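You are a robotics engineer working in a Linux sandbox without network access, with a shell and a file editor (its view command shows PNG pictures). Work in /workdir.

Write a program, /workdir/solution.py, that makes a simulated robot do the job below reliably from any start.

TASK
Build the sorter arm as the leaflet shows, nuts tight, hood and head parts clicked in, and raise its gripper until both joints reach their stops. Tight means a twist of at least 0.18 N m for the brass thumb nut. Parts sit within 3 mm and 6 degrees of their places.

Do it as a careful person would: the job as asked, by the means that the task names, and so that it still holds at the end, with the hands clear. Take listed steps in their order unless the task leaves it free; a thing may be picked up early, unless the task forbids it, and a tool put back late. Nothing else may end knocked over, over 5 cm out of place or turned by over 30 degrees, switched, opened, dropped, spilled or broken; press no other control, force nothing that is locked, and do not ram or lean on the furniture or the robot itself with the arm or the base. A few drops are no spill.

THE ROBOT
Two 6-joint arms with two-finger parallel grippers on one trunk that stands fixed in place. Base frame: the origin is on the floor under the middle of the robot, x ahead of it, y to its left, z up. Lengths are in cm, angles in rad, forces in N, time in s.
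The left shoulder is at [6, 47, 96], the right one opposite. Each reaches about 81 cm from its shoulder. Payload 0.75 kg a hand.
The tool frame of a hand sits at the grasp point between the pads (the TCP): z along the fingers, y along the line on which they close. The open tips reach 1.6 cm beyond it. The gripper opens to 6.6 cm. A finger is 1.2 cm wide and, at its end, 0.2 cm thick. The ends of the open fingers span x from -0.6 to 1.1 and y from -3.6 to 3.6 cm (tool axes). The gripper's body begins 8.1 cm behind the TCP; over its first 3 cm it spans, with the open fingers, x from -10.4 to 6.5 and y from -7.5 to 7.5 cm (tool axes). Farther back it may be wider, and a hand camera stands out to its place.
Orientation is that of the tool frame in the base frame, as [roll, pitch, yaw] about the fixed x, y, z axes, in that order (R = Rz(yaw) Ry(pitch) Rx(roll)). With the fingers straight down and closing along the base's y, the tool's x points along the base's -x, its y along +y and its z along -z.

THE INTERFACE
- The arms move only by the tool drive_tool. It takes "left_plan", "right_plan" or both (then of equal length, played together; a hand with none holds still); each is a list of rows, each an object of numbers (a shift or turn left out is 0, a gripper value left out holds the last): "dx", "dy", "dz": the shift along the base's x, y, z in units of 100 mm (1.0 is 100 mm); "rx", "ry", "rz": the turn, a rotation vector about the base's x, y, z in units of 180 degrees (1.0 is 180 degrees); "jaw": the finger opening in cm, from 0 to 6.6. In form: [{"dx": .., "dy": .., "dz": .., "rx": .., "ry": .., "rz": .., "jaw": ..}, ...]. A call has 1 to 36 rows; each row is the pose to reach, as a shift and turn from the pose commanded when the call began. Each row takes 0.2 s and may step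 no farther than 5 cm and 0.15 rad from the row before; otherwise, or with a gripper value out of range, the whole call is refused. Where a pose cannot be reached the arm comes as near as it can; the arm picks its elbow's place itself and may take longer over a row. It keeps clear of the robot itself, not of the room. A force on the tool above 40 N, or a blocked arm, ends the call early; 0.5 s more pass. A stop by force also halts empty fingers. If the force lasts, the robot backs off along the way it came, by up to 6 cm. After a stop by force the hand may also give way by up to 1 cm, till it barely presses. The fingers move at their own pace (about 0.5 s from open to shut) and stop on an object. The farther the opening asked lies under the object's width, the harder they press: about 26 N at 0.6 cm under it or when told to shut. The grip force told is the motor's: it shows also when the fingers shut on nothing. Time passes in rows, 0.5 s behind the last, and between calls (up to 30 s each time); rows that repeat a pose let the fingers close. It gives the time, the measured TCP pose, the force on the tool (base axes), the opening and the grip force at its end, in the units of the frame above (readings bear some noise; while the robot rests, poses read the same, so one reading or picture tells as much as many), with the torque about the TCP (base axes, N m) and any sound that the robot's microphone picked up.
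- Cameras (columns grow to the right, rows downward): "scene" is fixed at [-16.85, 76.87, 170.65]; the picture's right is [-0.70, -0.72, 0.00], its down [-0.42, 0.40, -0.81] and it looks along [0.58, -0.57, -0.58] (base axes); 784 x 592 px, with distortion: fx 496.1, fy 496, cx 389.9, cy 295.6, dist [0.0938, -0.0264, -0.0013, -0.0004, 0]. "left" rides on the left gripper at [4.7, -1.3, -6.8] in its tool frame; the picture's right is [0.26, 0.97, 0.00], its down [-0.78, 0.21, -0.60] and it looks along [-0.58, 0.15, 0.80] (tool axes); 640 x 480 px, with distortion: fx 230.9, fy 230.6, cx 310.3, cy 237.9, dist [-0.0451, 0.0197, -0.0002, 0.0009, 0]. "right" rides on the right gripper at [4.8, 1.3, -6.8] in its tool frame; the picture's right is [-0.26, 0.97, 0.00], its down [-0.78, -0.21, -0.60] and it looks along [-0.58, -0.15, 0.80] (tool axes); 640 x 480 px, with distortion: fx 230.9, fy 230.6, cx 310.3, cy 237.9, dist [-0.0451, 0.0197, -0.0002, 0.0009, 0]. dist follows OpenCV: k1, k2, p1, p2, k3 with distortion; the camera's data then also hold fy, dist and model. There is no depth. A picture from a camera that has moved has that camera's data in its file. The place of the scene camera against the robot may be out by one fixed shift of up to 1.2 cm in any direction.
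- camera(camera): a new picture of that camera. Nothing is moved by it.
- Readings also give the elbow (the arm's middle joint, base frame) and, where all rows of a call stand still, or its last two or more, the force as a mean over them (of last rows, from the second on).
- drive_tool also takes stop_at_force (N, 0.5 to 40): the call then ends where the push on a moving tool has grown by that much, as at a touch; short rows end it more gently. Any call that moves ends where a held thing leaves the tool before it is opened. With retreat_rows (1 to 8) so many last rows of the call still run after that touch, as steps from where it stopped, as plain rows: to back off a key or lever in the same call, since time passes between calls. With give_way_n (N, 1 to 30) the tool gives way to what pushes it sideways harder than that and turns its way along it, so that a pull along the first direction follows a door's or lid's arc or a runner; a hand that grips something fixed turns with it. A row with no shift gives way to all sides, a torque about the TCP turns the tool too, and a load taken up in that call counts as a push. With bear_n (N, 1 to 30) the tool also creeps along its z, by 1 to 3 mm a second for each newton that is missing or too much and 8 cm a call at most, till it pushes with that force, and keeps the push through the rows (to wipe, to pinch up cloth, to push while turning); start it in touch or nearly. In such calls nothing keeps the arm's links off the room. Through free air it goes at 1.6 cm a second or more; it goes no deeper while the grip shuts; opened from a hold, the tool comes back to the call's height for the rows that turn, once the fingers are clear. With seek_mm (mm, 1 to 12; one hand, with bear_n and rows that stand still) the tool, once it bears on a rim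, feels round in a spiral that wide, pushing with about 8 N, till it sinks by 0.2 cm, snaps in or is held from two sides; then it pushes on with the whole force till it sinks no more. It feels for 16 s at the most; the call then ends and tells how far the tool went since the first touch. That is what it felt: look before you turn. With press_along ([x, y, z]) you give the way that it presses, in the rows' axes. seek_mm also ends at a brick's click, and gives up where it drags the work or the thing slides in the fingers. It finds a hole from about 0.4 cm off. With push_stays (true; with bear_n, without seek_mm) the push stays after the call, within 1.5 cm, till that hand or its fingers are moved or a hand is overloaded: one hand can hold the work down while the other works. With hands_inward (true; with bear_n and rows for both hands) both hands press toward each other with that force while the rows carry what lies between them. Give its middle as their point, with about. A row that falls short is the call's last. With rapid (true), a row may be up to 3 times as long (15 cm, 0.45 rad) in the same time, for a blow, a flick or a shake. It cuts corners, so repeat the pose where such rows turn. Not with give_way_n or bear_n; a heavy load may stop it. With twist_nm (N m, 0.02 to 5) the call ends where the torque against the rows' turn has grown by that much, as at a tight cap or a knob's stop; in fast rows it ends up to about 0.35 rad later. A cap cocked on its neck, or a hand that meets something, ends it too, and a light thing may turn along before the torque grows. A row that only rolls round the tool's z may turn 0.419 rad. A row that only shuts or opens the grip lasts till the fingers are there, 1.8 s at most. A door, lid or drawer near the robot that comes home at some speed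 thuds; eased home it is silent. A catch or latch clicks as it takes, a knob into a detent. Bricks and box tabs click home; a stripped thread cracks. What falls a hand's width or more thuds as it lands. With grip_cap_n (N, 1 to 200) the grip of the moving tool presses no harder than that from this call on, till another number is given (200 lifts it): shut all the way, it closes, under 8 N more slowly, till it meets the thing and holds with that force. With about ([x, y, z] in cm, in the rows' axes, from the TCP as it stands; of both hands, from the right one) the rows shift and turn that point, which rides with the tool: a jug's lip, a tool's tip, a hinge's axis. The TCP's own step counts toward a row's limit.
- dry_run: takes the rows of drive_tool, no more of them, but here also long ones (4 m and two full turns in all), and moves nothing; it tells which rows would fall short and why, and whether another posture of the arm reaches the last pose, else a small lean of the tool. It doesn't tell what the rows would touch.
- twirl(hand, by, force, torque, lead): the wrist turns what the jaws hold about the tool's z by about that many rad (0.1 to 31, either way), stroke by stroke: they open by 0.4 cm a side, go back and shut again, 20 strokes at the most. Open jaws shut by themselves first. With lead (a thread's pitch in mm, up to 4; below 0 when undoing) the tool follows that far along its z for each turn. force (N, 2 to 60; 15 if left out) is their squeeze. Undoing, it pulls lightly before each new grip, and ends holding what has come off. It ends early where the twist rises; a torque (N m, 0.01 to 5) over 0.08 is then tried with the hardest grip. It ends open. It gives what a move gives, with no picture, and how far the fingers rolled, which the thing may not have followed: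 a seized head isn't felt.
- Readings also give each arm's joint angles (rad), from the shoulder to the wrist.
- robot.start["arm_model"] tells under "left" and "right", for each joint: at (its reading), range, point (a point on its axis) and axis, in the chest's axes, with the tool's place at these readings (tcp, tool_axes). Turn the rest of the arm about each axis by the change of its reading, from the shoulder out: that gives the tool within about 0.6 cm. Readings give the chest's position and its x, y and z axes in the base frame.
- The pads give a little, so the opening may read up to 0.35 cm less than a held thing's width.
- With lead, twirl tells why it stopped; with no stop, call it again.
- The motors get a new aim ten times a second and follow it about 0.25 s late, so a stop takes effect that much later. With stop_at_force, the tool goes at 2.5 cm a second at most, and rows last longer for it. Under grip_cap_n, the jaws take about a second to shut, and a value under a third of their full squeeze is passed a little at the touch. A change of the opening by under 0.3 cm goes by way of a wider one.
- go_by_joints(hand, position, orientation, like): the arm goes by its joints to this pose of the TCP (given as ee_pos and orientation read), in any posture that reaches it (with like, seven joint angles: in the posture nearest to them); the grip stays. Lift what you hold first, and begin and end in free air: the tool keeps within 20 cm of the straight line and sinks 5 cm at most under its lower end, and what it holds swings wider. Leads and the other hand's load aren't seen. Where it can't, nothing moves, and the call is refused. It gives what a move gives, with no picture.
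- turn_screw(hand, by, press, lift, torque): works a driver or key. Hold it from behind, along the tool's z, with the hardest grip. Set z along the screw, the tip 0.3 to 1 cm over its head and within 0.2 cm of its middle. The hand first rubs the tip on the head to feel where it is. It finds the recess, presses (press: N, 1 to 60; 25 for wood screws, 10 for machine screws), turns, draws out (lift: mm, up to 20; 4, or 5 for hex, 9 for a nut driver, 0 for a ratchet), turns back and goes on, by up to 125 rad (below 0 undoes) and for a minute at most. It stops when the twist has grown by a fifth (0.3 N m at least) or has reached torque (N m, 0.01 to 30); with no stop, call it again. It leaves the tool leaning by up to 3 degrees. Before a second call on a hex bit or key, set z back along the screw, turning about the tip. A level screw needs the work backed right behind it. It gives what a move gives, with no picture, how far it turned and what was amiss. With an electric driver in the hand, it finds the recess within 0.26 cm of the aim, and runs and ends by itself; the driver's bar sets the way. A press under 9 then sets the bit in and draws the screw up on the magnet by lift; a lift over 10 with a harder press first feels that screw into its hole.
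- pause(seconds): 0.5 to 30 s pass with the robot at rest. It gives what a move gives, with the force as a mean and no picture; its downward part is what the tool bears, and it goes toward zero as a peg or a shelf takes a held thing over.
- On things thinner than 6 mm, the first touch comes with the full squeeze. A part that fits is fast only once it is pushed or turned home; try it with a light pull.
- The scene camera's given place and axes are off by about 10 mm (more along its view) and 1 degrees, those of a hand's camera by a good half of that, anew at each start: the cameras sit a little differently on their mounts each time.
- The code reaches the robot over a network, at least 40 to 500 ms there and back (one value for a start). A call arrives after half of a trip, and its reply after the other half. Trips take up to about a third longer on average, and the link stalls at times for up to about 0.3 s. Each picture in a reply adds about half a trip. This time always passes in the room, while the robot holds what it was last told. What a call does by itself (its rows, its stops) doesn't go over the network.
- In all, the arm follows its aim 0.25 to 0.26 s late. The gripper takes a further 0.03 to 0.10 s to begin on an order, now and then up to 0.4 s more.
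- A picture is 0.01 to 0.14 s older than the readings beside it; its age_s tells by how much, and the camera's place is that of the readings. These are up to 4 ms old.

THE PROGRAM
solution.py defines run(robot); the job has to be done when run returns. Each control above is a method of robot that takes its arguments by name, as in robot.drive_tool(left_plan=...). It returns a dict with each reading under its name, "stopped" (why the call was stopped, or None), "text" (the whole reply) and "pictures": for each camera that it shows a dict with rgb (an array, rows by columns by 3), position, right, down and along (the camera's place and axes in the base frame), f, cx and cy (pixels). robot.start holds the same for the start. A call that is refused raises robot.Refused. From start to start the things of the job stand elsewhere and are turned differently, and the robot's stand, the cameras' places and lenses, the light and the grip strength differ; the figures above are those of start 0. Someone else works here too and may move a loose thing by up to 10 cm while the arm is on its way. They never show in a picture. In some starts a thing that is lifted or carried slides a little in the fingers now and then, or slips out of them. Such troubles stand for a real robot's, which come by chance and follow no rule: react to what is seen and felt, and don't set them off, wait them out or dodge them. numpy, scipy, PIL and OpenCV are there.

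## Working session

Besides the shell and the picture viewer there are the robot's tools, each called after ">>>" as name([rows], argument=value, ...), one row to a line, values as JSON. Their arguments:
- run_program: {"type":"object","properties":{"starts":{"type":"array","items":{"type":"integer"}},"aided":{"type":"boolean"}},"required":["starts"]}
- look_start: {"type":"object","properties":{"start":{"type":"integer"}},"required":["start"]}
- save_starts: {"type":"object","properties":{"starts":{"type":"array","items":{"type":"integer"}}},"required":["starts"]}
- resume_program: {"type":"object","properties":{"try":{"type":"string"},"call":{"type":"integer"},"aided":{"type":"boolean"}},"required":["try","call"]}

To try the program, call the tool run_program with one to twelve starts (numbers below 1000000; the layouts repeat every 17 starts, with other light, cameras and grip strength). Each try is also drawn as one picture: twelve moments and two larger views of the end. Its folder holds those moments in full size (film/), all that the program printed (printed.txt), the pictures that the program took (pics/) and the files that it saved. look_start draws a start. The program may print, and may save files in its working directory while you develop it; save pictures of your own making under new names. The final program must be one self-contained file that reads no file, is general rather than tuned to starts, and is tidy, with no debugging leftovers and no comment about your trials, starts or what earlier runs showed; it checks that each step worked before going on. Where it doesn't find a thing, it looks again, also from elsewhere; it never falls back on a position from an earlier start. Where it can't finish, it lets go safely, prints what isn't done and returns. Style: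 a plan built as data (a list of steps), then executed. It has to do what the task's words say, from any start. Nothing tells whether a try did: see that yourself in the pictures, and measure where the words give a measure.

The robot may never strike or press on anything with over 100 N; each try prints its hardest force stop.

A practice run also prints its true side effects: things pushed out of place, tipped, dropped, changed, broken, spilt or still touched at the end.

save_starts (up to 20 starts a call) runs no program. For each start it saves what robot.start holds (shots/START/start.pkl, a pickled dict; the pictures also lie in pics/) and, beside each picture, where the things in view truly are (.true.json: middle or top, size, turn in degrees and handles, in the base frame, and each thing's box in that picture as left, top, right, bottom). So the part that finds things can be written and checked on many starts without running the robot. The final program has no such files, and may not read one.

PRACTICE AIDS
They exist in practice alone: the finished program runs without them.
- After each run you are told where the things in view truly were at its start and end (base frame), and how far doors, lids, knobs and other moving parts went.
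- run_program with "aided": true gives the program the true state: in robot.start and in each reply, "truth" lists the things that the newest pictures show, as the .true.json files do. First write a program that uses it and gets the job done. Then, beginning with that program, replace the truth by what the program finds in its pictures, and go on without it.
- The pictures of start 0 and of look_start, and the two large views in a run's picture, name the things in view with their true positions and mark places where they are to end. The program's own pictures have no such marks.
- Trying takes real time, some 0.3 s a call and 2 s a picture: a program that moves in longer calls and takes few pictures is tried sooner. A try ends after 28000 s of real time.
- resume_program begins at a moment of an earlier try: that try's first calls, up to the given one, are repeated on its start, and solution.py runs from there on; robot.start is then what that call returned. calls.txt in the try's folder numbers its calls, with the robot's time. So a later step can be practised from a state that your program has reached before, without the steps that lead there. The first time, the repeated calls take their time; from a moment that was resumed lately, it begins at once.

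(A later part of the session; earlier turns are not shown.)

>>> run_program(starts=[16,11,15,1], aided=true)

```text
start 16: the program ran to its end; ended at 609 s after 353 calls; force stops 0; side effects: none; picture: runs/019_start16/film.png
truly, at the start (base frame, cm): sorter arm base middle [36.5, 6.1, 81.4], turned -90.0 degrees; large servo middle [39.4, 32.8, 76.6], turned -12.0 degrees; servo strap middle [39.1, 44.5, 76.5], turned -90.0 degrees; large servo middle [30.9, 35.5, 76.6], turned 90.0 degrees; servo strap middle [44.1, 44.5, 76.5], turned -90.0 degrees; turret servo middle [31.6, -18.6, 78.4], turned -113.0 degrees; servo board middle [43.8, -18.6, 76.9], turned 0.0 degrees; battery pack middle [29.9, -28.5, 76.4], turned -90.0 degrees; brass thumb nut middle [30.0, 56.2, 75.7], turned 150.0 degrees; brass thumb nut middle [23.5, 44.2, 75.7], turned 134.0 degrees; board hood middle [38.4, -31.7, 76.9], turned 52.0 degrees; wrist servo middle [24.8, -15.9, 76.6], turned -25.0 degrees; wrist camera middle [39.5, -50.4, 77.2], turned 111.0 degrees; claw gripper middle [29.7, -42.4, 76.5], turned -108.0 degrees; upper arm middle [37.5, 10.2, 89.7], turned to -0.0 degrees (shut 0.0, open 30.0); forearm middle [37.5, -1.8, 87.8], turned to -0.0 degrees (shut 0.0, open 25.0)
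truly, at the end (base frame, cm): sorter arm base middle [36.5, 6.1, 81.4], turned -90.0 degrees; large servo middle [39.4, 32.8, 76.6], turned -12.0 degrees; servo strap middle [43.4, 14.7, 85.1], turned 90.0 degrees; large servo middle [30.9, 35.5, 76.6], turned 90.0 degrees; servo strap middle [31.6, 14.7, 85.1], turned 90.0 degrees; turret servo middle [31.6, -18.6, 78.4], turned -113.0 degrees; servo board middle [43.8, -18.6, 76.9], turned 0.0 degrees; battery pack middle [29.9, -28.5, 76.4], turned -90.0 degrees; brass thumb nut middle [43.3, 20.0, 86.1], turned -168.0 degrees; brass thumb nut middle [31.7, 20.0, 86.1], turned -165.0 degrees; board hood middle [38.4, -31.7, 76.9], turned 52.0 degrees; wrist servo middle [24.8, -15.9, 76.6], turned -25.0 degrees; wrist camera middle [39.5, -50.4, 77.2], turned 111.0 degrees; claw gripper middle [29.7, -42.4, 76.5], turned -108.0 degrees; forearm middle [37.5, 1.0, 99.5], turned to 25.0 degrees (shut 0.0, open 25.0); upper arm middle [37.5, 12.6, 91.4], turned to 28.6 degrees (shut 0.0, open 30.0)
truly, parts that move: upper arm turns from 0 (shut) to 30 (open) degrees: -0 at the start, -0 to 28.6 on the way, 28.6 at the end; forearm turns from 0 (shut) to 25 (open) degrees: -0 at the start, -0 to 25 on the way, 25 at the end

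start 11: the program ran to its end; ended at 251 s after 133 calls; force stops 0; side effects: none; picture: runs/019_start11/film.png
truly, at the start (base frame, cm): sorter arm base middle [51.5, 1.1, 81.4], turned -90.0 degrees; large servo middle [46.7, 41.7, 76.6], turned -90.0 degrees; servo strap middle [54.1, 39.5, 76.5], turned -90.0 degrees; large servo middle [45.9, 32.0, 76.6], turned 166.0 degrees; servo strap middle [59.1, 39.5, 76.5], turned -90.0 degrees; turret servo middle [47.5, -21.8, 78.4], turned -90.0 degrees; servo board middle [56.5, -24.0, 77.0], turned -91.0 degrees; battery pack middle [44.3, -31.0, 76.4], turned -91.0 degrees; brass thumb nut middle [53.1, 27.5, 76.1], turned -90.0 degrees; brass thumb nut middle [49.4, 53.8, 75.7], turned 68.0 degrees; board hood middle [49.7, -55.6, 76.5], turned -102.0 degrees; wrist servo middle [55.3, -34.0, 77.0], turned 104.0 degrees; wrist camera middle [56.9, -50.9, 77.2], turned 104.0 degrees; forearm middle [52.5, -6.8, 87.8], turned to -0.0 degrees (shut 0.0, open 25.0); upper arm middle [52.5, 5.2, 89.7], turned to -0.0 degrees (shut 0.0, open 30.0); grey servo tray middle [51.5, 35.5, 75.6], turned -90.0 degrees
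truly, at the end (base frame, cm): sorter arm base middle [51.5, 1.0, 81.4], turned -90.0 degrees; large servo middle [46.7, 41.7, 76.6], turned -90.0 degrees; servo strap middle [58.4, 9.7, 85.1], turned -90.0 degrees; large servo middle [45.9, 32.0, 76.6], turned 166.0 degrees; servo strap middle [46.7, 9.7, 85.1], turned 90.0 degrees; turret servo middle [47.5, -21.8, 78.4], turned -90.0 degrees; servo board middle [56.5, -24.0, 77.0], turned -91.0 degrees; battery pack middle [44.3, -31.0, 76.4], turned -91.0 degrees; brass thumb nut middle [53.1, 27.5, 76.1], turned -90.0 degrees; brass thumb nut middle [68.0, 6.6, 75.7], turned 111.0 degrees; board hood middle [49.7, -55.6, 76.5], turned -102.0 degrees; wrist servo middle [55.3, -34.0, 77.0], turned 104.0 degrees; wrist camera middle [56.9, -50.9, 77.2], turned 104.0 degrees; claw gripper middle [48.0, -40.1, 76.5], turned -91.0 degrees; upper arm middle [52.5, 5.2, 89.7], turned to -0.0 degrees (shut 0.0, open 30.0); vented controller lid middle [70.9, 22.8, 78.4], turned -61.0 degrees
truly, parts that move: forearm turns from 0 (shut) to 25 (open) degrees: -0 at the start, -0 to -0 on the way, -0 at the end; upper arm turns from 0 (shut) to 30 (open) degrees: -0 at the start, -0 to -0 on the way, -0 at the end
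thumb nut 1 tight: the nut is not seen on its stud
thumb nut 1 tight: the nut is not seen on its stud
thumb nut 1 tight: the nut is not seen on its stud
thumb nut 1 tight: the nut is not seen on its stud
thumb nut 1 tight: the nut is not seen on its stud
thumb nut 1 tight: the nut is not seen on its stud

start 15: the program ran to its end; ended at 480 s after 214 calls; force stops 1, the hardest at 42 N; side effects: arm tray b is still touched; picture: runs/019_start15/film.png
truly, at the start (base frame, cm): sorter arm base middle [35.4, 5.2, 81.4], turned 83.0 degrees; large servo middle [32.0, 41.6, 76.6], turned -112.0 degrees; servo strap middle [38.3, 43.6, 76.5], turned -89.0 degrees; large servo middle [28.5, 29.9, 76.6], turned 83.0 degrees; servo strap middle [43.3, 43.7, 76.5], turned -89.0 degrees; turret servo middle [35.4, -20.6, 78.4], turned -146.0 degrees; servo board middle [43.7, -20.3, 77.0], turned -52.0 degrees; battery pack middle [28.6, -47.9, 76.0], turned -33.0 degrees; brass thumb nut middle [33.7, 53.7, 75.9], turned -99.0 degrees; brass thumb nut middle [44.4, 29.7, 76.1], turned 41.0 degrees; board hood middle [42.3, -30.5, 76.9], turned -90.0 degrees; wrist servo middle [29.1, -23.2, 77.0], turned 134.0 degrees; wrist camera middle [35.9, -27.7, 77.6], turned -21.0 degrees; claw gripper middle [42.0, -45.0, 76.1], turned 14.0 degrees; forearm middle [35.4, 13.1, 87.8], turned to -0.0 degrees (shut 0.0, open 25.0); upper arm middle [33.9, 1.2, 89.7], turned to -0.0 degrees (shut 0.0, open 30.0)
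truly, at the end (base frame, cm): sorter arm base middle [35.4, 5.2, 81.4], turned 83.0 degrees; large servo middle [32.0, 41.6, 76.6], turned -112.0 degrees; servo strap middle [27.6, -2.6, 85.1], turned -96.0 degrees; large servo middle [28.5, 29.9, 76.6], turned 83.0 degrees; servo strap middle [39.1, -4.1, 85.1], turned -97.0 degrees; turret servo middle [35.9, -20.8, 78.4], turned -147.0 degrees; servo board middle [44.1, -20.5, 77.0], turned -53.0 degrees; battery pack middle [28.6, -47.9, 76.0], turned -33.0 degrees; brass thumb nut middle [26.1, -15.8, 76.3], turned -138.0 degrees; brass thumb nut middle [27.3, -5.5, 86.1], turned -169.0 degrees; board hood middle [42.6, -30.8, 76.9], turned -92.0 degrees; wrist servo middle [29.6, -23.3, 77.0], turned 132.0 degrees; wrist camera middle [36.4, -28.0, 77.6], turned -25.0 degrees; claw gripper middle [42.0, -45.0, 76.1], turned 14.0 degrees; cream head tray middle [36.9, -29.7, 75.6], turned -91.0 degrees; upper arm middle [33.9, 1.2, 89.7], turned to -0.0 degrees (shut 0.0, open 30.0)
truly, parts that move: forearm turns from 0 (shut) to 25 (open) degrees: -0 at the start, -0 to -0 on the way, -0 at the end; upper arm turns from 0 (shut) to 30 (open) degrees: -0 at the start, -0 to -0 on the way, -0 at the end; controller power button slides from 0 (shut) to 2 (open) mm: -0 at the start, -0 to -0 on the way, -0 at the end
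thumb nut 1 on its stud: the thumb nut is not where it was
thumb nut 1 on its stud: the thumb nut slipped out of the fingers
thumb nut 1 on its stud: stopped in row 7 (left hand): the force on the tool passed its limit at 42 N (the readings are from after the stop); the commanded pose is now the measured one
thumb nut 1 on its stud: the thumb nut slipped out of the fingers
thumb nut 1 on its stud: the left arm fell short
thumb nut 1 on its stud: the fingers did not close on the thumb nut

start 1: the program ran to its end; ended at 261 s after 114 calls; force stops 0; side effects: arm nut1 is still touched; picture: runs/019_start1/film.png
truly, at the start (base frame, cm): sorter arm base middle [51.5, 6.1, 81.4], turned -90.0 degrees; large servo middle [47.1, 48.6, 76.6], turned -32.0 degrees; servo strap middle [53.7, 44.5, 76.5], turned -90.0 degrees; large servo middle [45.5, 35.5, 76.6], turned 90.0 degrees; servo strap middle [58.7, 44.5, 76.5], turned -90.0 degrees; turret servo middle [46.5, -20.0, 78.4], turned -90.0 degrees; servo board middle [57.0, -21.3, 77.0], turned -90.0 degrees; battery pack middle [48.4, -28.1, 76.4], turned 53.0 degrees; brass thumb nut middle [58.3, 34.2, 76.1], turned 162.0 degrees; board hood middle [57.3, -30.5, 76.9], turned -90.0 degrees; wrist servo middle [38.9, -31.7, 76.6], turned 146.0 degrees; wrist camera middle [48.9, -46.4, 77.2], turned -101.0 degrees; claw gripper middle [48.7, -37.6, 76.5], turned -90.0 degrees; forearm middle [52.5, -1.8, 87.8], turned to -0.0 degrees (shut 0.0, open 25.0); upper arm middle [52.5, 10.2, 89.7], turned to -0.0 degrees (shut 0.0, open 30.0); cream head tray middle [51.5, -29.5, 75.6], turned -90.0 degrees
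truly, at the end (base frame, cm): sorter arm base middle [51.5, 6.0, 81.4], turned -90.0 degrees; large servo middle [47.1, 48.5, 76.6], turned -32.0 degrees; large servo middle [45.5, 35.5, 76.6], turned 90.0 degrees; turret servo middle [46.5, -20.0, 78.4], turned -90.0 degrees; servo board middle [57.0, -21.3, 77.0], turned -90.0 degrees; battery pack middle [48.4, -28.1, 76.4], turned 53.0 degrees; brass thumb nut middle [25.5, 40.0, 104.9], turned 14.0 degrees; board hood middle [57.3, -30.5, 76.9], turned -90.0 degrees; wrist servo middle [38.9, -31.7, 76.6], turned 146.0 degrees; wrist camera middle [48.9, -46.4, 77.2], turned -101.0 degrees; claw gripper middle [48.7, -37.6, 76.5], turned -90.0 degrees; grey servo tray middle [51.1, 40.5, 75.6], turned -90.0 degrees; cream head tray middle [51.5, -29.5, 75.6], turned -90.0 degrees; upper arm middle [52.5, 10.2, 89.7], turned to -0.0 degrees (shut 0.0, open 30.0)
truly, parts that move: forearm turns from 0 (shut) to 25 (open) degrees: -0 at the start, -0 to -0 on the way, -0 at the end; upper arm turns from 0 (shut) to 30 (open) degrees: -0 at the start, -0 to -0 on the way, -0 at the end; controller power button slides from 0 (shut) to 2 (open) mm: -0 at the start, -0 to -0 on the way, -0 at the end
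strap 2 on its posts: the strap is not where it was
thumb nut 1 on its stud: the left arm does not reach
thumb nut 1 on its stud: the left arm does not reach
thumb nut 1 on its stud: the left arm does not reach
thumb nut 1 on its stud: the left arm does not reach
thumb nut 1 on its stud: the left arm does not reach
thumb nut 1 on its stud: the left arm does not reach
```

```bash
cd /workdir; ls; wc -l src/*; cat mk.sh; cat src/a_kin.py src/b_solid.py
```

```text
__pycache__
dev
mk.sh
pics
runs
shots
solution.py
src
src_bak1
start0
v
  143 src/a_kin.py
  140 src/b_solid.py
  188 src/c_models.py
  221 src/d_vision.py
  225 src/e_arm.py
  329 src/f_world.py
  315 src/g_plan.py
  429 src/h_skills.py
   41 src/i_main.py
 2031 total
#!/bin/bash
# usage: [R=run:call] mk.sh <letters> <dev files...>
cd /workdir; L=$1; shift
cat $(for c in $(echo $L | fold -w1); do ls src/${c}_*.py; done) dev/log.py dev/aid.py $(for f in "$@"; do echo dev/$f.py; done) > solution.py
if [ -n "$R" ]; then echo "_RESUME_AT = ${R#*:}; _RESUME = '$(base64 -w0 runs/${R%:*}/ck/${R#*:}.pkl)'" >> solution.py; else echo "_RESUME = None" >> solution.py; fi
python -m py_compile solution.py && wc -l solution.py
import functools
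import itertools
import math
from collections import Counter
from dataclasses import dataclass, replace

import cv2
import numpy as np
from scipy.spatial import cKDTree
from scipy.spatial.transform import Rotation

DEG = math.pi / 180
UP = np.array([0, 0, 1.0])
DOWN = np.diag([-1.0, 1.0, -1.0])


# ---------------------------------------------------------------- rigid motions

def rot(vector):
    """Rotation matrix of a rotation vector."""
    return cv2.Rodrigues(np.asarray(vector, float).reshape(3, 1).copy())[0]


def rotvec(matrix):
    return Rotation.from_matrix(matrix[:3, :3]).as_rotvec()


def rot_x(a):
    c, s = math.cos(a), math.sin(a)
    return np.array([[1, 0, 0], [0, c, -s], [0, s, c]])


def rot_y(a):
    c, s = math.cos(a), math.sin(a)
    return np.array([[c, 0, s], [0, 1, 0], [-s, 0, c]])


def rot_z(a):
    c, s = math.cos(a), math.sin(a)
    return np.array([[c, -s, 0], [s, c, 0], [0, 0, 1]])


def pose(place=(0, 0, 0), axes=None):
    result = np.eye(4)
    result[:3, 3] = place
    if axes is not None:
        result[:3, :3] = axes
    return result


def inv(frame):
    return pose(-frame[:3, :3].T @ frame[:3, 3], frame[:3, :3].T)


def apply(frame, points):
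    return np.asarray(points, float) @ frame[:3, :3].T + frame[:3, 3]


def shifted(frame, by):
    return pose(frame[:3, 3] + by, frame[:3, :3])


def raised(frame, height):
    return shifted(frame, height * UP)


def nudged(frame, step):
    """The frame shifted by step[:3] and turned about its own origin by step[3:] (outer axes)."""
    return pose(frame[:3, 3] + step[:3], rot(step[3:]) @ frame[:3, :3])


def difference(frame, reference):
    """The step that nudges reference into frame."""
    return np.r_[frame[:3, 3] - reference[:3, 3], rotvec(frame[:3, :3] @ reference[:3, :3].T)]


def yaw_of(frame):
    return math.atan2(frame[1, 0], frame[0, 0])


def tilt_of(frame):
    return math.acos(max(-1.0, min(1.0, frame[2, 2])))


def norm(vector):
    return float(np.linalg.norm(vector))


def unit(vectors):
    vectors = np.asarray(vectors, float)
    return vectors / np.maximum(np.linalg.norm(vectors, axis=-1, keepdims=True), 1e-12)


# ---------------------------------------------------------------- arm kinematics

UPPER_ARM, ELBOW_SKEW, FOREARM, HAND = 30.594, 0.1974, 30.0, 20.0
JOINT_LOW = np.array([-3.05, -1.81, 0.04, -3.05, -1.83, -3.05])
JOINT_HIGH = np.array([3.05, 1.22, 2.68, 3.05, 2.19, 3.05])


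class Chain:
    """Waist, shoulder, elbow and a three-joint wrist; the left arm mirrors the right one."""

    def __init__(self, shoulder, sign):
        self.shoulder = np.array(shoulder, float)
        self.sign = sign

    def links(self, q):
        """Tool pose, and a point on each joint's axis and that axis."""
        s = self.sign
        waist = rot_z(s * q[0])
        elbow = self.shoulder + UPPER_ARM * waist @ rot_y(q[1] + ELBOW_SKEW)[:, 2]
        forearm = waist @ rot_y(q[1] + q[2]) @ rot_z(s * q[3])
        wrist = elbow + FOREARM * forearm[:, 2]
        hand = forearm @ rot_y(q[4]) @ rot_z(s * q[5])
        points = np.array([self.shoulder, self.shoulder, elbow, wrist, wrist, wrist])
        axes = np.array([s * waist[:, 2], waist[:, 1], waist[:, 1], s * forearm[:, 2], forearm[:, 1], s * hand[:, 2]])
        return pose(wrist + HAND * hand[:, 2], hand), points, axes

    def forward(self, q):
        return self.links(q)[0]

    def jacobian(self, q):
        tool, points, axes = self.links(q)
        return np.c_[np.cross(axes, tool[:3, 3] - points), axes].T

    def stretch(self, tool):
        """Distance from the shoulder to the wrist."""
        return norm(tool[:3, 3] - HAND * tool[:3, 2] - self.shoulder)

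    def inverse(self, tool, near=None):
        """Joint angles with the elbow up and the wrist bent forward; out of reach the arm points at the place."""
        x, y, z = tool[:3, 3] - HAND * tool[:3, 2] - self.shoulder
        span = min(math.sqrt(x * x + y * y + z * z), UPPER_ARM + FOREARM - 1e-6)
        bend = math.acos(max(-1.0, (span ** 2 - UPPER_ARM ** 2 - FOREARM ** 2) / (2 * UPPER_ARM * FOREARM)))
        lean = math.atan2(math.hypot(x, y), z) - math.atan2(FOREARM * math.sin(bend), UPPER_ARM + FOREARM * math.cos(bend))
        heading = math.atan2(y, x)
        m = (rot_z(heading) @ rot_y(lean + bend)).T @ tool[:3, :3]
        q = np.array([self.sign * heading, lean - ELBOW_SKEW, bend + ELBOW_SKEW, self.sign * math.atan2(m[1, 2], m[0, 2]),
                      math.acos(min(1.0, max(-1.0, m[2, 2]))), self.sign * math.atan2(m[2, 1], -m[2, 0])])
        if near is not None:
            q[[3, 5]] += 2 * math.pi * np.round((near - q)[[3, 5]] / (2 * math.pi))
        return q


# ---------------------------------------------------------------- solids made of convex pieces

NOTHING, PLAIN, METAL, WOOD, ORANGE, BRASS, BLACK, WHITE, BLUE, GREEN, YELLOW, RED, GLASS, FINGER, HOLE, KNURL = range(16)


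def rectangle(x, y, z):
    return np.array([(x[0], y[0], z), (x[1], y[0], z), (x[1], y[1], z), (x[0], y[1], z)], float)


def box(material, x, y, z):
    """A piece is (material, one end's outline, the other end's outline, whether its sides are round).
    A single number for x or y is half the width about zero."""
    x, y = [(-a, a) if np.isscalar(a) else a for a in (x, y)]
    return material, rectangle(x, y, z[0]), rectangle(x, y, z[1]), False


def bevelled(material, x, y, height, bevel):
    def level(inset, z):
        a, b, c = x - inset, y - inset, bevel - 0.5 * inset
        return np.array([(a, b - c, z), (a - c, b, z), (c - a, b, z), (-a, b - c, z),
                         (-a, c - b, z), (c - a, -b, z), (a - c, -b, z), (a, c - b, z)])
    levels = level(bevel, 0), level(0, bevel), level(0, height - bevel), level(bevel, height)
    return [(material, low, high, False) for low, high in zip(levels, levels[1:])]


def slab(material, outline, axis, span):
    """A convex outline in the two other axes, drawn out along one axis."""
    return material, *[np.insert(np.array(outline, float), axis, level, axis=1) for level in span], False


def rod(material, start, end, radius, sides=16):
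    start, end = np.array(start, float), np.array(end, float)
    along = unit(end - start)
    first = unit(np.cross(along, (0, 1, 0) if abs(along[1]) < 0.9 else (1, 0, 0)))
    angles = np.arange(sides)[:, None] * 2 * math.pi / sides
    ring = (np.cos(angles) * first + np.sin(angles) * np.cross(along, first)) / math.cos(math.pi / sides) ** 0.67
    return material, start + radius * ring, end + radius * ring, True


def peg(material, x, y, z, radius, sides=16):
    return rod(material, (x, y, z[0]), (x, y, z[1]), radius, sides)


def moved(frame, pieces):
    return [(material, apply(frame, a), apply(frame, b), smooth) for material, a, b, smooth in pieces]


class Solid:
    def __init__(self, pieces):
        self.pieces = pieces
        corners, normals, anchors, edges, starts = [], [], [], [], []
        for index, (_, a, b, smooth) in enumerate(pieces):
            n, v, f = len(a), len(corners), len(normals)
            middle = (a.mean(0) + b.mean(0)) / 2
            sides = np.cross(np.roll(b, -1, 0) - a, b - np.roll(a, -1, 0))
            caps = [np.cross(e - e.mean(0), np.roll(e, -1, 0) - e.mean(0)).sum(0) for e in (a, b)]
            points = np.r_[a, a[:1], b[:1]]
            outward = unit(np.r_[sides, caps])
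            outward *= np.sign(((points - middle) * outward).sum(1))[:, None]
            starts.append(f)
            corners += [*a, *b]
            normals += list(outward)
            anchors += list(points)
            for i in range(n):
                j = (i + 1) % n
                edges += [(v + i, v + j, f + i, f + n, index, 0), (v + n + i, v + n + j, f + i, f + n + 1, index, 0),
                          (v + j, v + n + j, f + i, f + j, index, smooth)]
        self.corners, self.normals, self.edges = np.array(corners), np.array(normals), np.array(edges, int)
        self.offsets = (self.normals * anchors).sum(1)
        self.starts = np.array(starts)
        self.counts = np.diff(np.r_[self.starts, len(normals)])
        self.materials = np.array([p[0] for p in pieces])
        clouds = [np.r_[p[1], p[2]] for p in pieces]
        self.middles = np.array([(c.min(0) + c.max(0)) / 2 for c in clouds])
        self.radii = np.array([np.linalg.norm(c - m, axis=1).max() for c, m in zip(clouds, self.middles)])
        self.low, self.high = self.corners.min(0), self.corners.max(0)

    def planes(self, index):
        span = slice(self.starts[index], self.starts[index] + self.counts[index])
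        return self.normals[span], self.offsets[span]

    def cast(self, origin, rays):
        """Distance along each unit ray to the first piece that it meets, and that piece (-1: none)."""
        depth, piece = np.full(len(rays), np.inf), np.full(len(rays), -1)
        to = self.middles - origin
        along = rays @ to.T
        near = (to * to).sum(1) - along * np.abs(along) < self.radii ** 2
        for index in np.flatnonzero(near.any(0)):
            chosen = np.flatnonzero(near[:, index])
            normals, offsets = self.planes(index)
            rate = normals @ rays[chosen].T
            reach = (offsets - normals @ origin)[:, None] / np.where(rate == 0, 1e-12, rate)
            enter = np.where(rate < 0, reach, 0).max(0)
            hit = (enter < np.where(rate >= 0, reach, np.inf).min(0)) & (enter < depth[chosen])
            depth[chosen[hit]], piece[chosen[hit]] = enter[hit], index
        return depth, piece

    def distance(self, points, within=3.0):
        """How far each point lies outside the solid (a lower bound, at most within)."""
        result = np.full(len(points), float(within))
        close = np.flatnonzero(((points > self.low - within) & (points < self.high + within)).all(1))
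        if len(close):
            points = points[close]
            square = (points ** 2).sum(1)[:, None] - 2 * points @ self.middles.T + (self.middles ** 2).sum(1)
            near = square < (self.radii + within) ** 2
            for index in np.flatnonzero(near.any(0)):
                chosen = np.flatnonzero(near[:, index])
                normals, offsets = self.planes(index)
                gap = (normals @ points[chosen].T - offsets[:, None]).max(0)
                result[close[chosen]] = np.minimum(result[close[chosen]], gap)
        return result

    def points(self):
        """Points along all edges, for clearance checks."""
        spacing = 0.6
        a, b = self.corners[self.edges[:, 0]], self.corners[self.edges[:, 1]]
        counts = np.ceil(np.linalg.norm(b - a, axis=1) / spacing).astype(int) + 1
        points = np.concatenate([np.linspace(p, q, n) for p, q, n in zip(a, b, counts)])
        return points[np.unique(np.round(points / (0.6 * spacing)), axis=0, return_index=True)[1]]


def gap_between(solid, frame, other, within):
    """The clearance (at most within) between a solid at that pose in the other's frame, and the other."""
    corners = apply(frame, solid.corners)
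    if (corners.min(0) > other.high + within).any() or (corners.max(0) < other.low - within).any():
        return within
    return min(other.distance(apply(frame, solid.points), within).min(), solid.distance(apply(inv(frame), other.points), within).min())


def cast_all(things, rays):
    """things: (solid, pose in the camera's frame). Gives depth, material and the number of the thing."""
    depth, material, which = np.full(len(rays), np.inf), np.zeros(len(rays), int), np.full(len(rays), -1)
    for number, (solid, frame) in enumerate(things):
        reach, piece = solid.cast(inv(frame)[:3, 3], rays @ frame[:3, :3])
        nearer = reach < depth
        depth[nearer], material[nearer], which[nearer] = reach[nearer], solid.materials[piece[nearer]], number
    return depth, material, which
```

```bash
cd /workdir; cat src/c_models.py src/e_arm.py
```

```text
# ---------------------------------------------------------------- the hand, the kit's base and its parts

def finger_pieces():
    def wedge(outline, thickness):
        inner = np.array([(x, 0.1 * (TIP - z), z) for x, z in outline])
        return FINGER, inner, inner + [(0, thickness(z), 0) for _, z in outline], False
    return [wedge([(0.03, TIP), (1.03, TIP), (2.16, -3.9), (-2.41, -5.1)], lambda z: 0.165 + 0.318 * (TIP - z)),
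            wedge([(1.9, -3.55), (2.69, -4.26), (2.93, -4.7), (2.93, -5.1), (2.64, -5.55), (2.08, -5.75), (-1.8, -5.8),
                   (-2.26, -5.55), (-2.41, -5.1)], lambda z: 1.87),
            box(FINGER, (-1.71, 2.08), (0.76, 2.6), (-8.1, -5.8))]


@functools.lru_cache(maxsize=64)
def fingers(gap):
    one = moved(pose((0, gap / 2, 0)), finger_pieces())
    return Solid(one + moved(pose(axes=np.diag([1, -1, 1])), one))


@functools.lru_cache(maxsize=64)
def padded_fingers(gap):
    return Solid(fingers(gap).pieces + [box(FINGER, 0.6, (s * gap / 2, s * (gap / 2 + 0.2)), (0, TIP)) for s in (1, -1)])


TIP, WIDE_OPEN = 1.6, 6.6
HAND_BODY = Solid([box(FINGER, (-1.9, 2.4), 7.6, (-11.2, -8.1)), box(FINGER, (4.2, 6.5), 2.2, (-9.6, -7.0)),
                   box(FINGER, (1.7, 6.0), 2.0, (-13.5, -9.6)), box(FINGER, (-7.0, 1.7), 1.8, (-15.0, -11.2)),
                   slab(FINGER, [(-8.4, -10.0), (-10.4, -10.4), (-12.7, -13.0), (-11.0, -15.5), (-6.3, -15.0), (-6.3, -11.4)], 1, (-2.4, 2.4)),
                   peg(FINGER, 0, 0, (-24, -15), 4.2, 8)])


def wall(axis, inner, outward, span, z, thickness=0.27):
    """A pocket's wall with its lead-in."""
    outer = inner + outward * thickness
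    return slab(ORANGE, [(inner, z[0]), (outer, z[0]), (outer, z[1] - 0.08), (inner + outward * 0.255, z[1]), (inner, z[1] - 0.24)],
                axis, span)


def pocket(x, y, half_x, half_y, z):
    return [piece for s in (1, -1) for piece in (wall(1, x + s * half_x, s, (y - half_y - 0.27, y + half_y + 0.27), z),
                                                 wall(0, y + s * half_y, s, (x - half_x - 0.27, x + half_x + 0.27), z))]


# The base's frame: origin under the middle of its board, FEET above the desk; x toward the head, z up.
DESK, FEET = 75.0, 0.6
BOARD_TOP, DECK_TOP, POST_TOP, HEAD_TOP = 1.5, 6.7, 9.25, 9.2
TURRET_X, ARM_Y, POST_X, POST_Y, PAD_X, FRONT_Y = -8.75, 1.0, 5.25, 5.82, 2.29, -6.0
SHOULDER_PIVOT, ELBOW_PIVOT = np.array([TURRET_X, ARM_Y, 10.2]), np.array([1.25, ARM_Y, 18.6])
SHOULDER_RANGE, ELBOW_RANGE = 30 * DEG, 25 * DEG
TUBE_AXIS, TUBE_RADIUS = unit((0.62, 0, -0.785)), 0.95


def base_pieces():
    x, y = TURRET_X, ARM_Y
    pieces = [box(WOOD, 18.25, 9, (0, BOARD_TOP)), box(WOOD, (12, 13.9), (y - 1, y + 1), (BOARD_TOP, HEAD_TOP - 0.4)),
              box(METAL, (x - 4.4, x + 4.4), (y - 4.66, y + 4.66), (DECK_TOP - 0.4, DECK_TOP)),
              peg(PLAIN, x, y, (BOARD_TOP, DECK_TOP - 0.4), 4.0),
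              box(ORANGE, (PAD_X - 3.31, PAD_X + 3.31), (FRONT_Y - 2.11, FRONT_Y + 2.11), (BOARD_TOP, 1.9)),
              *pocket(-15.35, 0, 1.09, 2.1, (BOARD_TOP, 3.4)), *pocket(11.76, FRONT_Y, 3.53, 1.77, (BOARD_TOP, 2.31))]
    for s in (1, -1):
        pieces += [box(METAL, (x - 6.02, x + 6.02), (y + s * 4.66, y + s * 7.82), (DECK_TOP - 0.4, DECK_TOP)),
                   wall(0, y + s * 7.49, s, (x - 2.57, x + 2.57), (DECK_TOP, 7.43), 0.32),
                   slab(PLAIN, [(x - 2.7, DECK_TOP), (x + 2.7, DECK_TOP), (x + 2, 11.5), (x + 1, 12.6), (x, 12.85), (x - 1, 12.6),
                                (x - 2, 11.5)], 1, (y + s * 1.9, y + s * 2.25)),
                   peg(BRASS, PAD_X + s * 2.5, FRONT_Y + s * 1.2, (1.9, 2.4), 0.34, 10),
                   peg(BRASS, PAD_X + s * 2.5, FRONT_Y + s * 1.2, (2.4, 2.87), 0.17, 10)]
        for u, top in ((-1, 10.5), (1, 10.1)):
            pieces += [wall(1, x + u * 2.57, u, (y + s * near, y + s * far), (DECK_TOP, 7.92), 0.49)
                       for near, far in ((4.24, 7.52), (3.02, 3.71))]
            pieces += [peg(METAL, x + u * POST_X, y + s * POST_Y, (DECK_TOP, POST_TOP), 0.6),
                       peg(METAL, x + u * POST_X, y + s * POST_Y, (POST_TOP, top), 0.29, 10)]
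    return pieces


def upper_arm_pieces():
    outline = [(TURRET_X - 1.6, 10), (TURRET_X + 1, 8.9), (2.5, 17.5), (2.9, 18.9), (1.9, 20.1), (0.3, 19.8), (TURRET_X - 1.1, 11.4)]
    return [slab(PLAIN, outline, 1, (ARM_Y + s * 1.4, ARM_Y + s * 1.85)) for s in (1, -1)]


def forearm_pieces():
    pieces = [rod(PLAIN, ELBOW_PIVOT - 1.3 * TUBE_AXIS, ELBOW_PIVOT + 11.2 * TUBE_AXIS, 1.15),
              box(METAL, (6.9, 18.05), (ARM_Y - 1.9, ARM_Y + 1.9), (HEAD_TOP - 0.4, HEAD_TOP))]
    pieces += [box(PLAIN, (7.2, 8.9), (ARM_Y + s * 1.2, ARM_Y + s * 1.5), (HEAD_TOP, 11.1)) for s in (1, -1)]
    for x, half_x, half_y in ((10.6, 0.78, 1.53), (13.21, 0.73, 1.34), (16.23, 1.33, 1.63)):
        pieces += pocket(x, ARM_Y, half_x, half_y, (HEAD_TOP, 9.88))
    return pieces


def lifted(share):
    """How the upper arm and the forearm have moved once both joints have gone that share of the way to their stops."""
    upper, fore = (pose(pivot) @ pose(axes=rot_y(-share * angle)) @ pose(-pivot)
                   for pivot, angle in ((SHOULDER_PIVOT, SHOULDER_RANGE), (ELBOW_PIVOT, ELBOW_RANGE)))
    return upper, upper @ fore


BASE = Solid(base_pieces() + upper_arm_pieces() + forearm_pieces())


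# A part's frame: origin under the middle of its body, z up, x and y as the base's when it is in place.
def banded_servo(x, y, band, levels, ears, label):
    return [box(material, x, y, z) for material, z in zip((BLACK, band, BLACK), zip(levels, levels[1:]))] + [
        box(BLACK, *ears), box(METAL, x + 0.01, *label)]


def claw_pieces():
    outlines = ([(1.3, 0.63), (1.3, 1.35), (3.6, 2.09), (3.6, 1.41)], [(5.75, 0.42), (5.75, 0.77), (3.6, 2.09), (3.6, 1.41)])
    return [box(BLACK, 1.27, 1.54, (0, 2.1))] + [
        slab(METAL, np.array(outline) * (1, s), 2, (1.0, 1.7)) for outline in outlines for s in (1, -1)]


SHAPES = {
    'battery': bevelled(BLUE, 3.5, 1.68, 2.0, 0.14) + [box(WHITE, 2.63, 1.23, (1.9, 2.01))],
    'turret servo': banded_servo(0.99, 2.0, RED, (0, 0.9, 2.56, 3.65), (0.84, 2.7, (2.78, 3.03)), (1.44, (1.0, 2.3))) + [
        peg(WHITE, 0, 1.0, (4.1, 4.6), 1.15), peg(WHITE, 0, 1.0, (4.6, 6.0), 0.72)],
    'large servo': [box(BLACK, 2.49, 2.19, (0, 2.5)), box(BLACK, 3.3, (1.13, 1.41), (0.22, 2.28)),
                    box(WHITE, 1.8, (-0.91, 0.6), (2.4, 2.51)), rod(METAL, (1.27, 2.6, 1.25), (1.27, 2.98, 1.25), 1.0)],
    'strap': [box(ORANGE, 6.2, 0.89, (0, 0.6))] + [peg(HOLE, s * POST_X, 0, (0.5, 0.605), 0.37, 10) for s in (1, -1)],
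    'thumb nut': [peg(BRASS, 0, 0, (1.3, 1.405), 1.26, 24), peg(KNURL, 0, 0, (0.3, 1.4), 1.27, 24), peg(HOLE, 0, 0, (1.3, 1.41), 0.35, 10)],
    'servo board': [box(GREEN, 3.0, 1.79, (0, 0.16)), box(METAL, 0.9, 0.79, (0.16, 1.6)),
                    box(BLUE, (-2.81, -1.91), (0.02, 1.61), (0.16, 1.03)), box(BLACK, (1.41, 2.78), (-1.6, -0.96), (0.16, 0.9))] + [
        peg(HOLE, s * 2.5, s * 1.19, (0.06, 0.165), 0.23, 8) for s in (1, -1)],
    'hood': [box(GLASS, 3.6, 2.4, (0, 3.0))],
    'wrist servo': banded_servo(0.75, 1.48, BLUE, (0, 0.66, 1.97, 2.65), (0.61, 1.8, (2.02, 2.22)), (1.07, (0.75, 1.76))) + [
        peg(WHITE, 0, 0.74, (2.95, 3.2), 0.65)],
    'wrist camera': [box(YELLOW, 0.68, 1.28, (0, 4.38)), rod(HOLE, (0.68, 0, 3.4), (1.22, 0, 3.4), 0.66)],
    'claw': claw_pieces(),
}


@dataclass(frozen=True)
class Grip:
    """Where a part may be pinched: the closing line's yaw (degrees), the width there and spots for the fingertips."""
    yaws: tuple
    width: float
    spots: tuple
    lean: int = 45
    cost: float = 0.0
    play: float = 0.2


class Kind:
    """A kind of part. It looks and fits the same after 1 / folds of a turn; it is spotted by its colour."""

    def __init__(self, name, colour, folds, grips, number=1):
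        self.name, self.colour, self.folds, self.grips, self.number = name, colour, folds, grips, number
        self.solid = Solid(SHAPES[name])
        self.core = self.solid.middles[self.solid.materials == colour][0]
        self.radius = float(np.linalg.norm(self.solid.corners - self.core, axis=1).max())


KINDS = {kind.name: kind for kind in (
    Kind('battery', BLUE, 2, [Grip((90,), 3.36, ((0, 0, 1.0),))]),
    Kind('turret servo', BLACK, 1, [Grip((0, 45, 90, 135), 1.44, ((0, 1.0, 5.15),), play=0.85)]),
    Kind('large servo', BLACK, 1, [Grip((0,), 4.98, ((0, -0.3, 1.4), (0, -1.0, 1.4), (0, -1.6, 1.4)))], number=2),
    Kind('strap', ORANGE, 2, [Grip((90,), 1.78, ((0, 0, 0.08),), lean=30)], number=2),
    Kind('thumb nut', BRASS, 36, [Grip((0, 30, 60, 90, 120, 150), 2.54, ((0, 0, 0.3),), lean=15)], number=2),
    Kind('servo board', GREEN, 1, [Grip((0,), 1.8, ((0, 0, 0.5),)), Grip((90,), 1.58, ((0, 0, 0.5),))]),
    Kind('hood', GLASS, 2, [Grip((90,), 4.8, tuple((x, 0, 2.0) for x in (0, -2.0, 2.0, -2.7, 2.7)))]),
    Kind('wrist servo', BLACK, 1, [Grip((0,), 1.5, ((0, 0, 1.2),)), Grip((90,), 3.6, ((0, 0, 1.4),), cost=1.0)]),
    Kind('wrist camera', YELLOW, 1, [Grip((90,), 2.56, ((0, 0, 2.4),))]),
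    Kind('claw', BLACK, 1, [Grip((90,), 3.08, ((0, 0, 0.9),))]))}


@dataclass(frozen=True)
class Seat:
    """A part's place on the base; entry is the height above it at which the part meets its guide."""
    kind: str
    place: tuple
    entry: float
    yaw: float = 0.0
    threaded: bool = False
    clicks: bool = False

    @property
    def frame(self):
        return pose(self.place, rot_z(self.yaw * DEG))


BATTERY_BAY = Seat('battery', (11.76, FRONT_Y, BOARD_TOP), 0.81)
TURRET_POCKET = Seat('turret servo', (-15.35, 0, BOARD_TOP), 1.9)
CRADLES = [Seat('large servo', (TURRET_X, ARM_Y + s * 5.25, DECK_TOP), 1.22, 90 + s * 90) for s in (1, -1)]
STRAP_POSTS = [Seat('strap', (TURRET_X, ARM_Y + s * POST_Y, POST_TOP), 1.25) for s in (1, -1)]
STUDS = [Seat('thumb nut', (TURRET_X - POST_X, ARM_Y + s * POST_Y, POST_TOP + 0.6), 0.65, threaded=True) for s in (1, -1)]
BOARD_PINS = Seat('servo board', (PAD_X, FRONT_Y, 2.4), 0.47)
HOOD_PAD = Seat('hood', (PAD_X, FRONT_Y, BOARD_TOP), 2.5, clicks=True)
HEAD_POCKETS = [Seat(kind, (x, ARM_Y, HEAD_TOP), 0.68, clicks=True)
                for kind, x in (('wrist servo', 10.6), ('wrist camera', 13.21), ('claw', 16.23))]


# ---------------------------------------------------------------- the arms

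class Trouble(Exception):
    """A step didn't go as planned."""


class Arm:
    """One arm. Poses are those of the true fingers; errors holds what the joint readings leave out:
    six joint offsets, a shift of the shoulder and a shift of the tool."""

    MAX_STRETCH = 60.25

    def __init__(self, robot, side):
        self.robot, self.side = robot, side
        self.sign = 1 if side == 'left' else -1
        self.chain = Chain((6, 47 * self.sign, 96), -self.sign)
        self.errors = np.zeros(12)
        self.held = self.grasp = self.in_hand = None
        self.bias, self.clicks = np.zeros(6), 0
        self.take(robot.start)
        self.aim = self.order = self.sense = self.command = None
        data = robot.start['pictures'][side]
        left, _, right = np.linalg.svd(np.array([data['right'], data['down'], data['along']], float).T)
        self.mount = inv(self.reading) @ pose(data['position'], left @ right)
        self.relax()

    def take(self, reply):
        def value(name):
            return reply[f'{self.side}_{name}']
        self.reply = reply
        self.reading = pose(value('ee_pos'), Rotation.from_euler('xyz', value('orientation')).as_matrix())
        self.angles = self.chain.inverse(self.reading, np.array(value('joint angles'))[[0, 1, 3, 4, 5, 6]])
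        self.gap, self.force = value('finger_gap'), np.array(value('wrist_force'))
        self.twist = -float(self.reading[:3, 2] @ value('torque'))
        heard = str(reply.get('heard'))
        self.clicks += heard.count('snap') - heard.count('pop')

    def relax(self):
        """Lets the arm rest where it is without pushing, and fixes the commanded pose there."""
        self.aim, self.sense = self.angles, np.zeros(6)
        self.order = self.order_for(self.aim)
        self.command = self.pose_for(self.order)
        try:
            self.take(self.robot.go_by_joints(
                hand=self.side, position=self.command[:3, 3].tolist(), like=self.reply[f'{self.side}_joint angles'],
                orientation=Rotation.from_matrix(self.command[:3, :3]).as_euler('xyz').tolist()))
            fixed = not self.reply['stopped']
        except self.robot.Refused:
            fixed = False
        if not fixed:
            self.command = self.reading

    def order_for(self, angles):
        """The joint order that brings the readings to these angles, against sag and friction."""
        reach = norm((self.chain.links(angles)[1][3] - self.chain.shoulder)[:2])
        friction = np.array([0.0022, 0.003 + 0.00024 * reach, 0.006, 0.002, 0.0025, 0.0025])
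        order = angles + friction * self.sense - (0, 0.00042 * reach, 0.007, 0, 0, 0)
        order[2] = max(order[2], ELBOW_SKEW + 0.06)
        return order

    def tool_at(self, angles, errors=None):
        errors = self.errors if errors is None else errors
        return shifted(self.chain.forward(angles + errors[:6]), errors[6:9]) @ pose(errors[9:])

    @property
    def tool(self):
        return self.tool_at(self.angles)

    def angles_for(self, tool):
        """The readings at which the fingers have this pose, or None if it is out of reach."""
        tool = shifted(tool @ pose(-self.errors[9:]), -self.errors[6:9])
        angles = self.chain.inverse(tool) - self.errors[:6]
        bend = angles[2] - ELBOW_SKEW
        inside = (angles > JOINT_LOW).all() and (angles < JOINT_HIGH).all() and angles[4] > 0.15 and bend > 0.13
        return angles if inside and self.chain.stretch(tool) < self.MAX_STRETCH else None

    def pose_for(self, order):
        return nudged(self.chain.forward(order), self.bias)

    def rows_through(self, orders, pace):
        """Poses that lead through the joint orders in steps of at most pace (cm)."""
        poses, last = [], self.order
        for order in orders:
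            for count in itertools.count(1):
                leg = [self.pose_for(q) for q in np.linspace(last, order, count + 1)]
                steps = [difference(b, a) for a, b in zip(leg, leg[1:])]
                if all(norm(step[:3]) < pace and norm(step[3:]) < min(0.125, 0.06 * pace) for step in steps):
                    break
            poses += leg[1:]
            last = order
        return poses

    def send(self, poses, jaw=None, **options):
        """Plays the poses; gives the reason if the robot stopped on the way."""
        for first in range(0, len(poses), 36):
            rows = []
            for goal in poses[first:first + 36]:
                step = difference(goal, self.command) / (10, 10, 10, math.pi, math.pi, math.pi)
                rows.append(dict(zip(('dx', 'dy', 'dz', 'rx', 'ry', 'rz'), step.tolist()), **({} if jaw is None else {'jaw': jaw})))
            self.take(self.robot.drive_tool(**{self.side + '_plan': rows}, **options))
            self.command = goal
            stopped = self.reply['stopped'] or 'hand out of reach' in self.reply['text'] and f'the {self.side} arm fell short'
            if stopped:
                self.relax()
                return stopped
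        return None

    def follow(self, path, pace=3.0, free=True, jaw=None, **options):
        """Drives the readings along a path of joint angles. In free air the remaining error is learnt."""
        orders = []
        for angles in path:
            self.sense = np.where(np.abs(angles - self.aim) > 0.0015, np.sign(angles - self.aim), self.sense)
            self.aim = angles
            orders.append(self.order_for(angles))
        poses = self.rows_through(orders, pace)
        self.order = orders[-1]
        stopped = self.send(poses + poses[-1:], jaw, **options)
        if free and not stopped:
            error = difference(self.reading, self.chain.forward(self.aim))
            shares = 0.35 + 0.5 * np.array([ramp(norm(error[:3]), 0.1, 0.4), ramp(norm(error[3:]), 0.005, 0.02)])
            self.bias = self.bias - np.repeat(shares, 3) * error
        return stopped

    def line(self, *goals):
        """Joint angles along straight lines from the aim through the goals."""
        path, last = [], self.tool_at(self.aim)
        for goal in goals:
            step = difference(goal, last)
            count = int(max(norm(step[:3]) / 1.2, norm(step[3:]) / 0.1)) + 1
            path += [self.angles_for(nudged(last, step * (k + 1) / count)) for k in range(count)]
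            last = goal
        if path[-1] is None:
            raise Trouble(f'the {self.side} arm does not reach')
        return [angles for angles in path if angles is not None]

    def glide(self, *goals, pace=1.25, **options):
        return self.follow(self.line(*goals), pace, **options)

    def settle(self, goal, tolerance=0.08, tries=3):
        """Comes down on the goal again and again, so that friction acts alike, till the fingers are there."""
        for _ in range(tries):
            error = difference(self.tool, goal)
            if norm(error[:2]) < tolerance and abs(error[2]) < 2.5 * tolerance and norm(error[3:]) < 0.15 * tolerance:
                break
            top = raised(goal, 1.0)
            top = top if self.angles_for(top) is not None else goal
            stopped = self.glide(top, goal)
            if stopped:
                raise Trouble(stopped)

    def touch_down(self, goal, deepest):
        """Goes down, from a little above the goal's height to deepest below it, till something bears the hand."""
        unloaded = self.force[2]
        for depth in np.arange(0, deepest + 0.3, 0.4):
            stopped = self.glide(raised(goal, -depth), pace=0.6, free=False)
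            lag = self.tool[2, 3] - goal[2, 3] + depth
            if stopped or lag > 0.7 or lag > 0.1 and self.force[2] > unloaded + 3:
                return True
        return False

    @property
    def rolled(self):
        return self.chain.sign * self.aim[5]

    def roll(self, angle, rest=2, **options):
        """Turns the last joint alone (above 0: clockwise as the hand sees it)."""
        count = int(abs(angle) / 0.4) + 1
        poses = [self.command @ pose(axes=rot_z(angle * (k + 1) / count)) for k in range(count)]
        step = np.array([0, 0, 0, 0, 0, self.chain.sign * angle])
        self.aim, self.order = self.aim + step, self.order + step
        return self.send(poses + poses[-1:] * rest, **options)

    def grip(self, jaw, squeeze=200):
        self.send([self.command] * 3, float(min(jaw, WIDE_OPEN)), grip_cap_n=squeeze)


class Calibration:
    """A Kalman filter over both arms' errors and the base's place (x, y, z, yaw), fed with sightings of the base."""

    ARM_SPREAD = [0.02, 0.02, 0.02, 0.05, 0.05, 0.05, 0.5, 0.5, 0.5, 0.1, 0.1, 0.1]
    WOBBLE = np.array([0.08, 0.08, 0.08, 0.003, 0.003, 0.003])

    def __init__(self, arms):
        self.arms = arms
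        self.state = np.r_[arms[0].errors, arms[1].errors, 0, 0, DESK + FEET, 0]
        self.covariance = np.diag(np.r_[self.ARM_SPREAD, self.ARM_SPREAD, 1, 1, 0.1, 1] ** 2)

    def base(self, state=None):
        x, y, z, yaw = (self.state if state is None else state)[24:]
        return pose((x, y, z), rot_z(yaw))

    def restart_base(self, frame):
        for index, value, spread in ((24, frame[0, 3], 10), (25, frame[1, 3], 10), (27, yaw_of(frame), 0.5)):
            self.state[index] = value
            self.covariance[index] = self.covariance[:, index] = 0
            self.covariance[index, index] = spread ** 2

    def loosen_base(self, distance):
        self.covariance[24:, 24:] += np.diag((distance * np.array([1, 1, 0, 0.06])) ** 2)

    def update(self, arm, angles, fit):
        """Takes in a fit of the base; gives the likeliest pose of the base in that camera's frame."""
        first = 12 * self.arms.index(arm)

        def sighted(values):
            eye = arm.tool_at(angles, values[first:first + 12]) @ pose(values[28:31], rot(values[31:])) @ arm.mount
            return inv(eye) @ self.base(values[:28])

        def misfit(values):
            return difference(inv(fit.hinge) @ sighted(values) @ inv(fit.frame) @ fit.hinge, np.eye(4))

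        start = values = np.r_[self.state, np.zeros(6)]
        covariance = np.diag(np.r_[np.zeros(24), 0.02, 0.02, 0, 0.0005, self.WOBBLE] ** 2)
        covariance[:28, :28] += self.covariance
        for _ in range(3):
            error = misfit(values)
            slopes = np.array([(misfit(values + 1e-5 * axis) - error) / 1e-5 for axis in np.eye(34)]).T
            gain = covariance @ slopes.T @ np.linalg.inv(slopes @ covariance @ slopes.T + 4 * np.linalg.inv(fit.information))
            values = start - gain @ (error + slopes @ (start - values))
        self.state, self.covariance = values[:28], (covariance - gain @ slopes @ covariance)[:28, :28]
        for number, each in enumerate(self.arms):
            each.errors = self.state[12 * number:12 * number + 12]
        return sighted(values)
```

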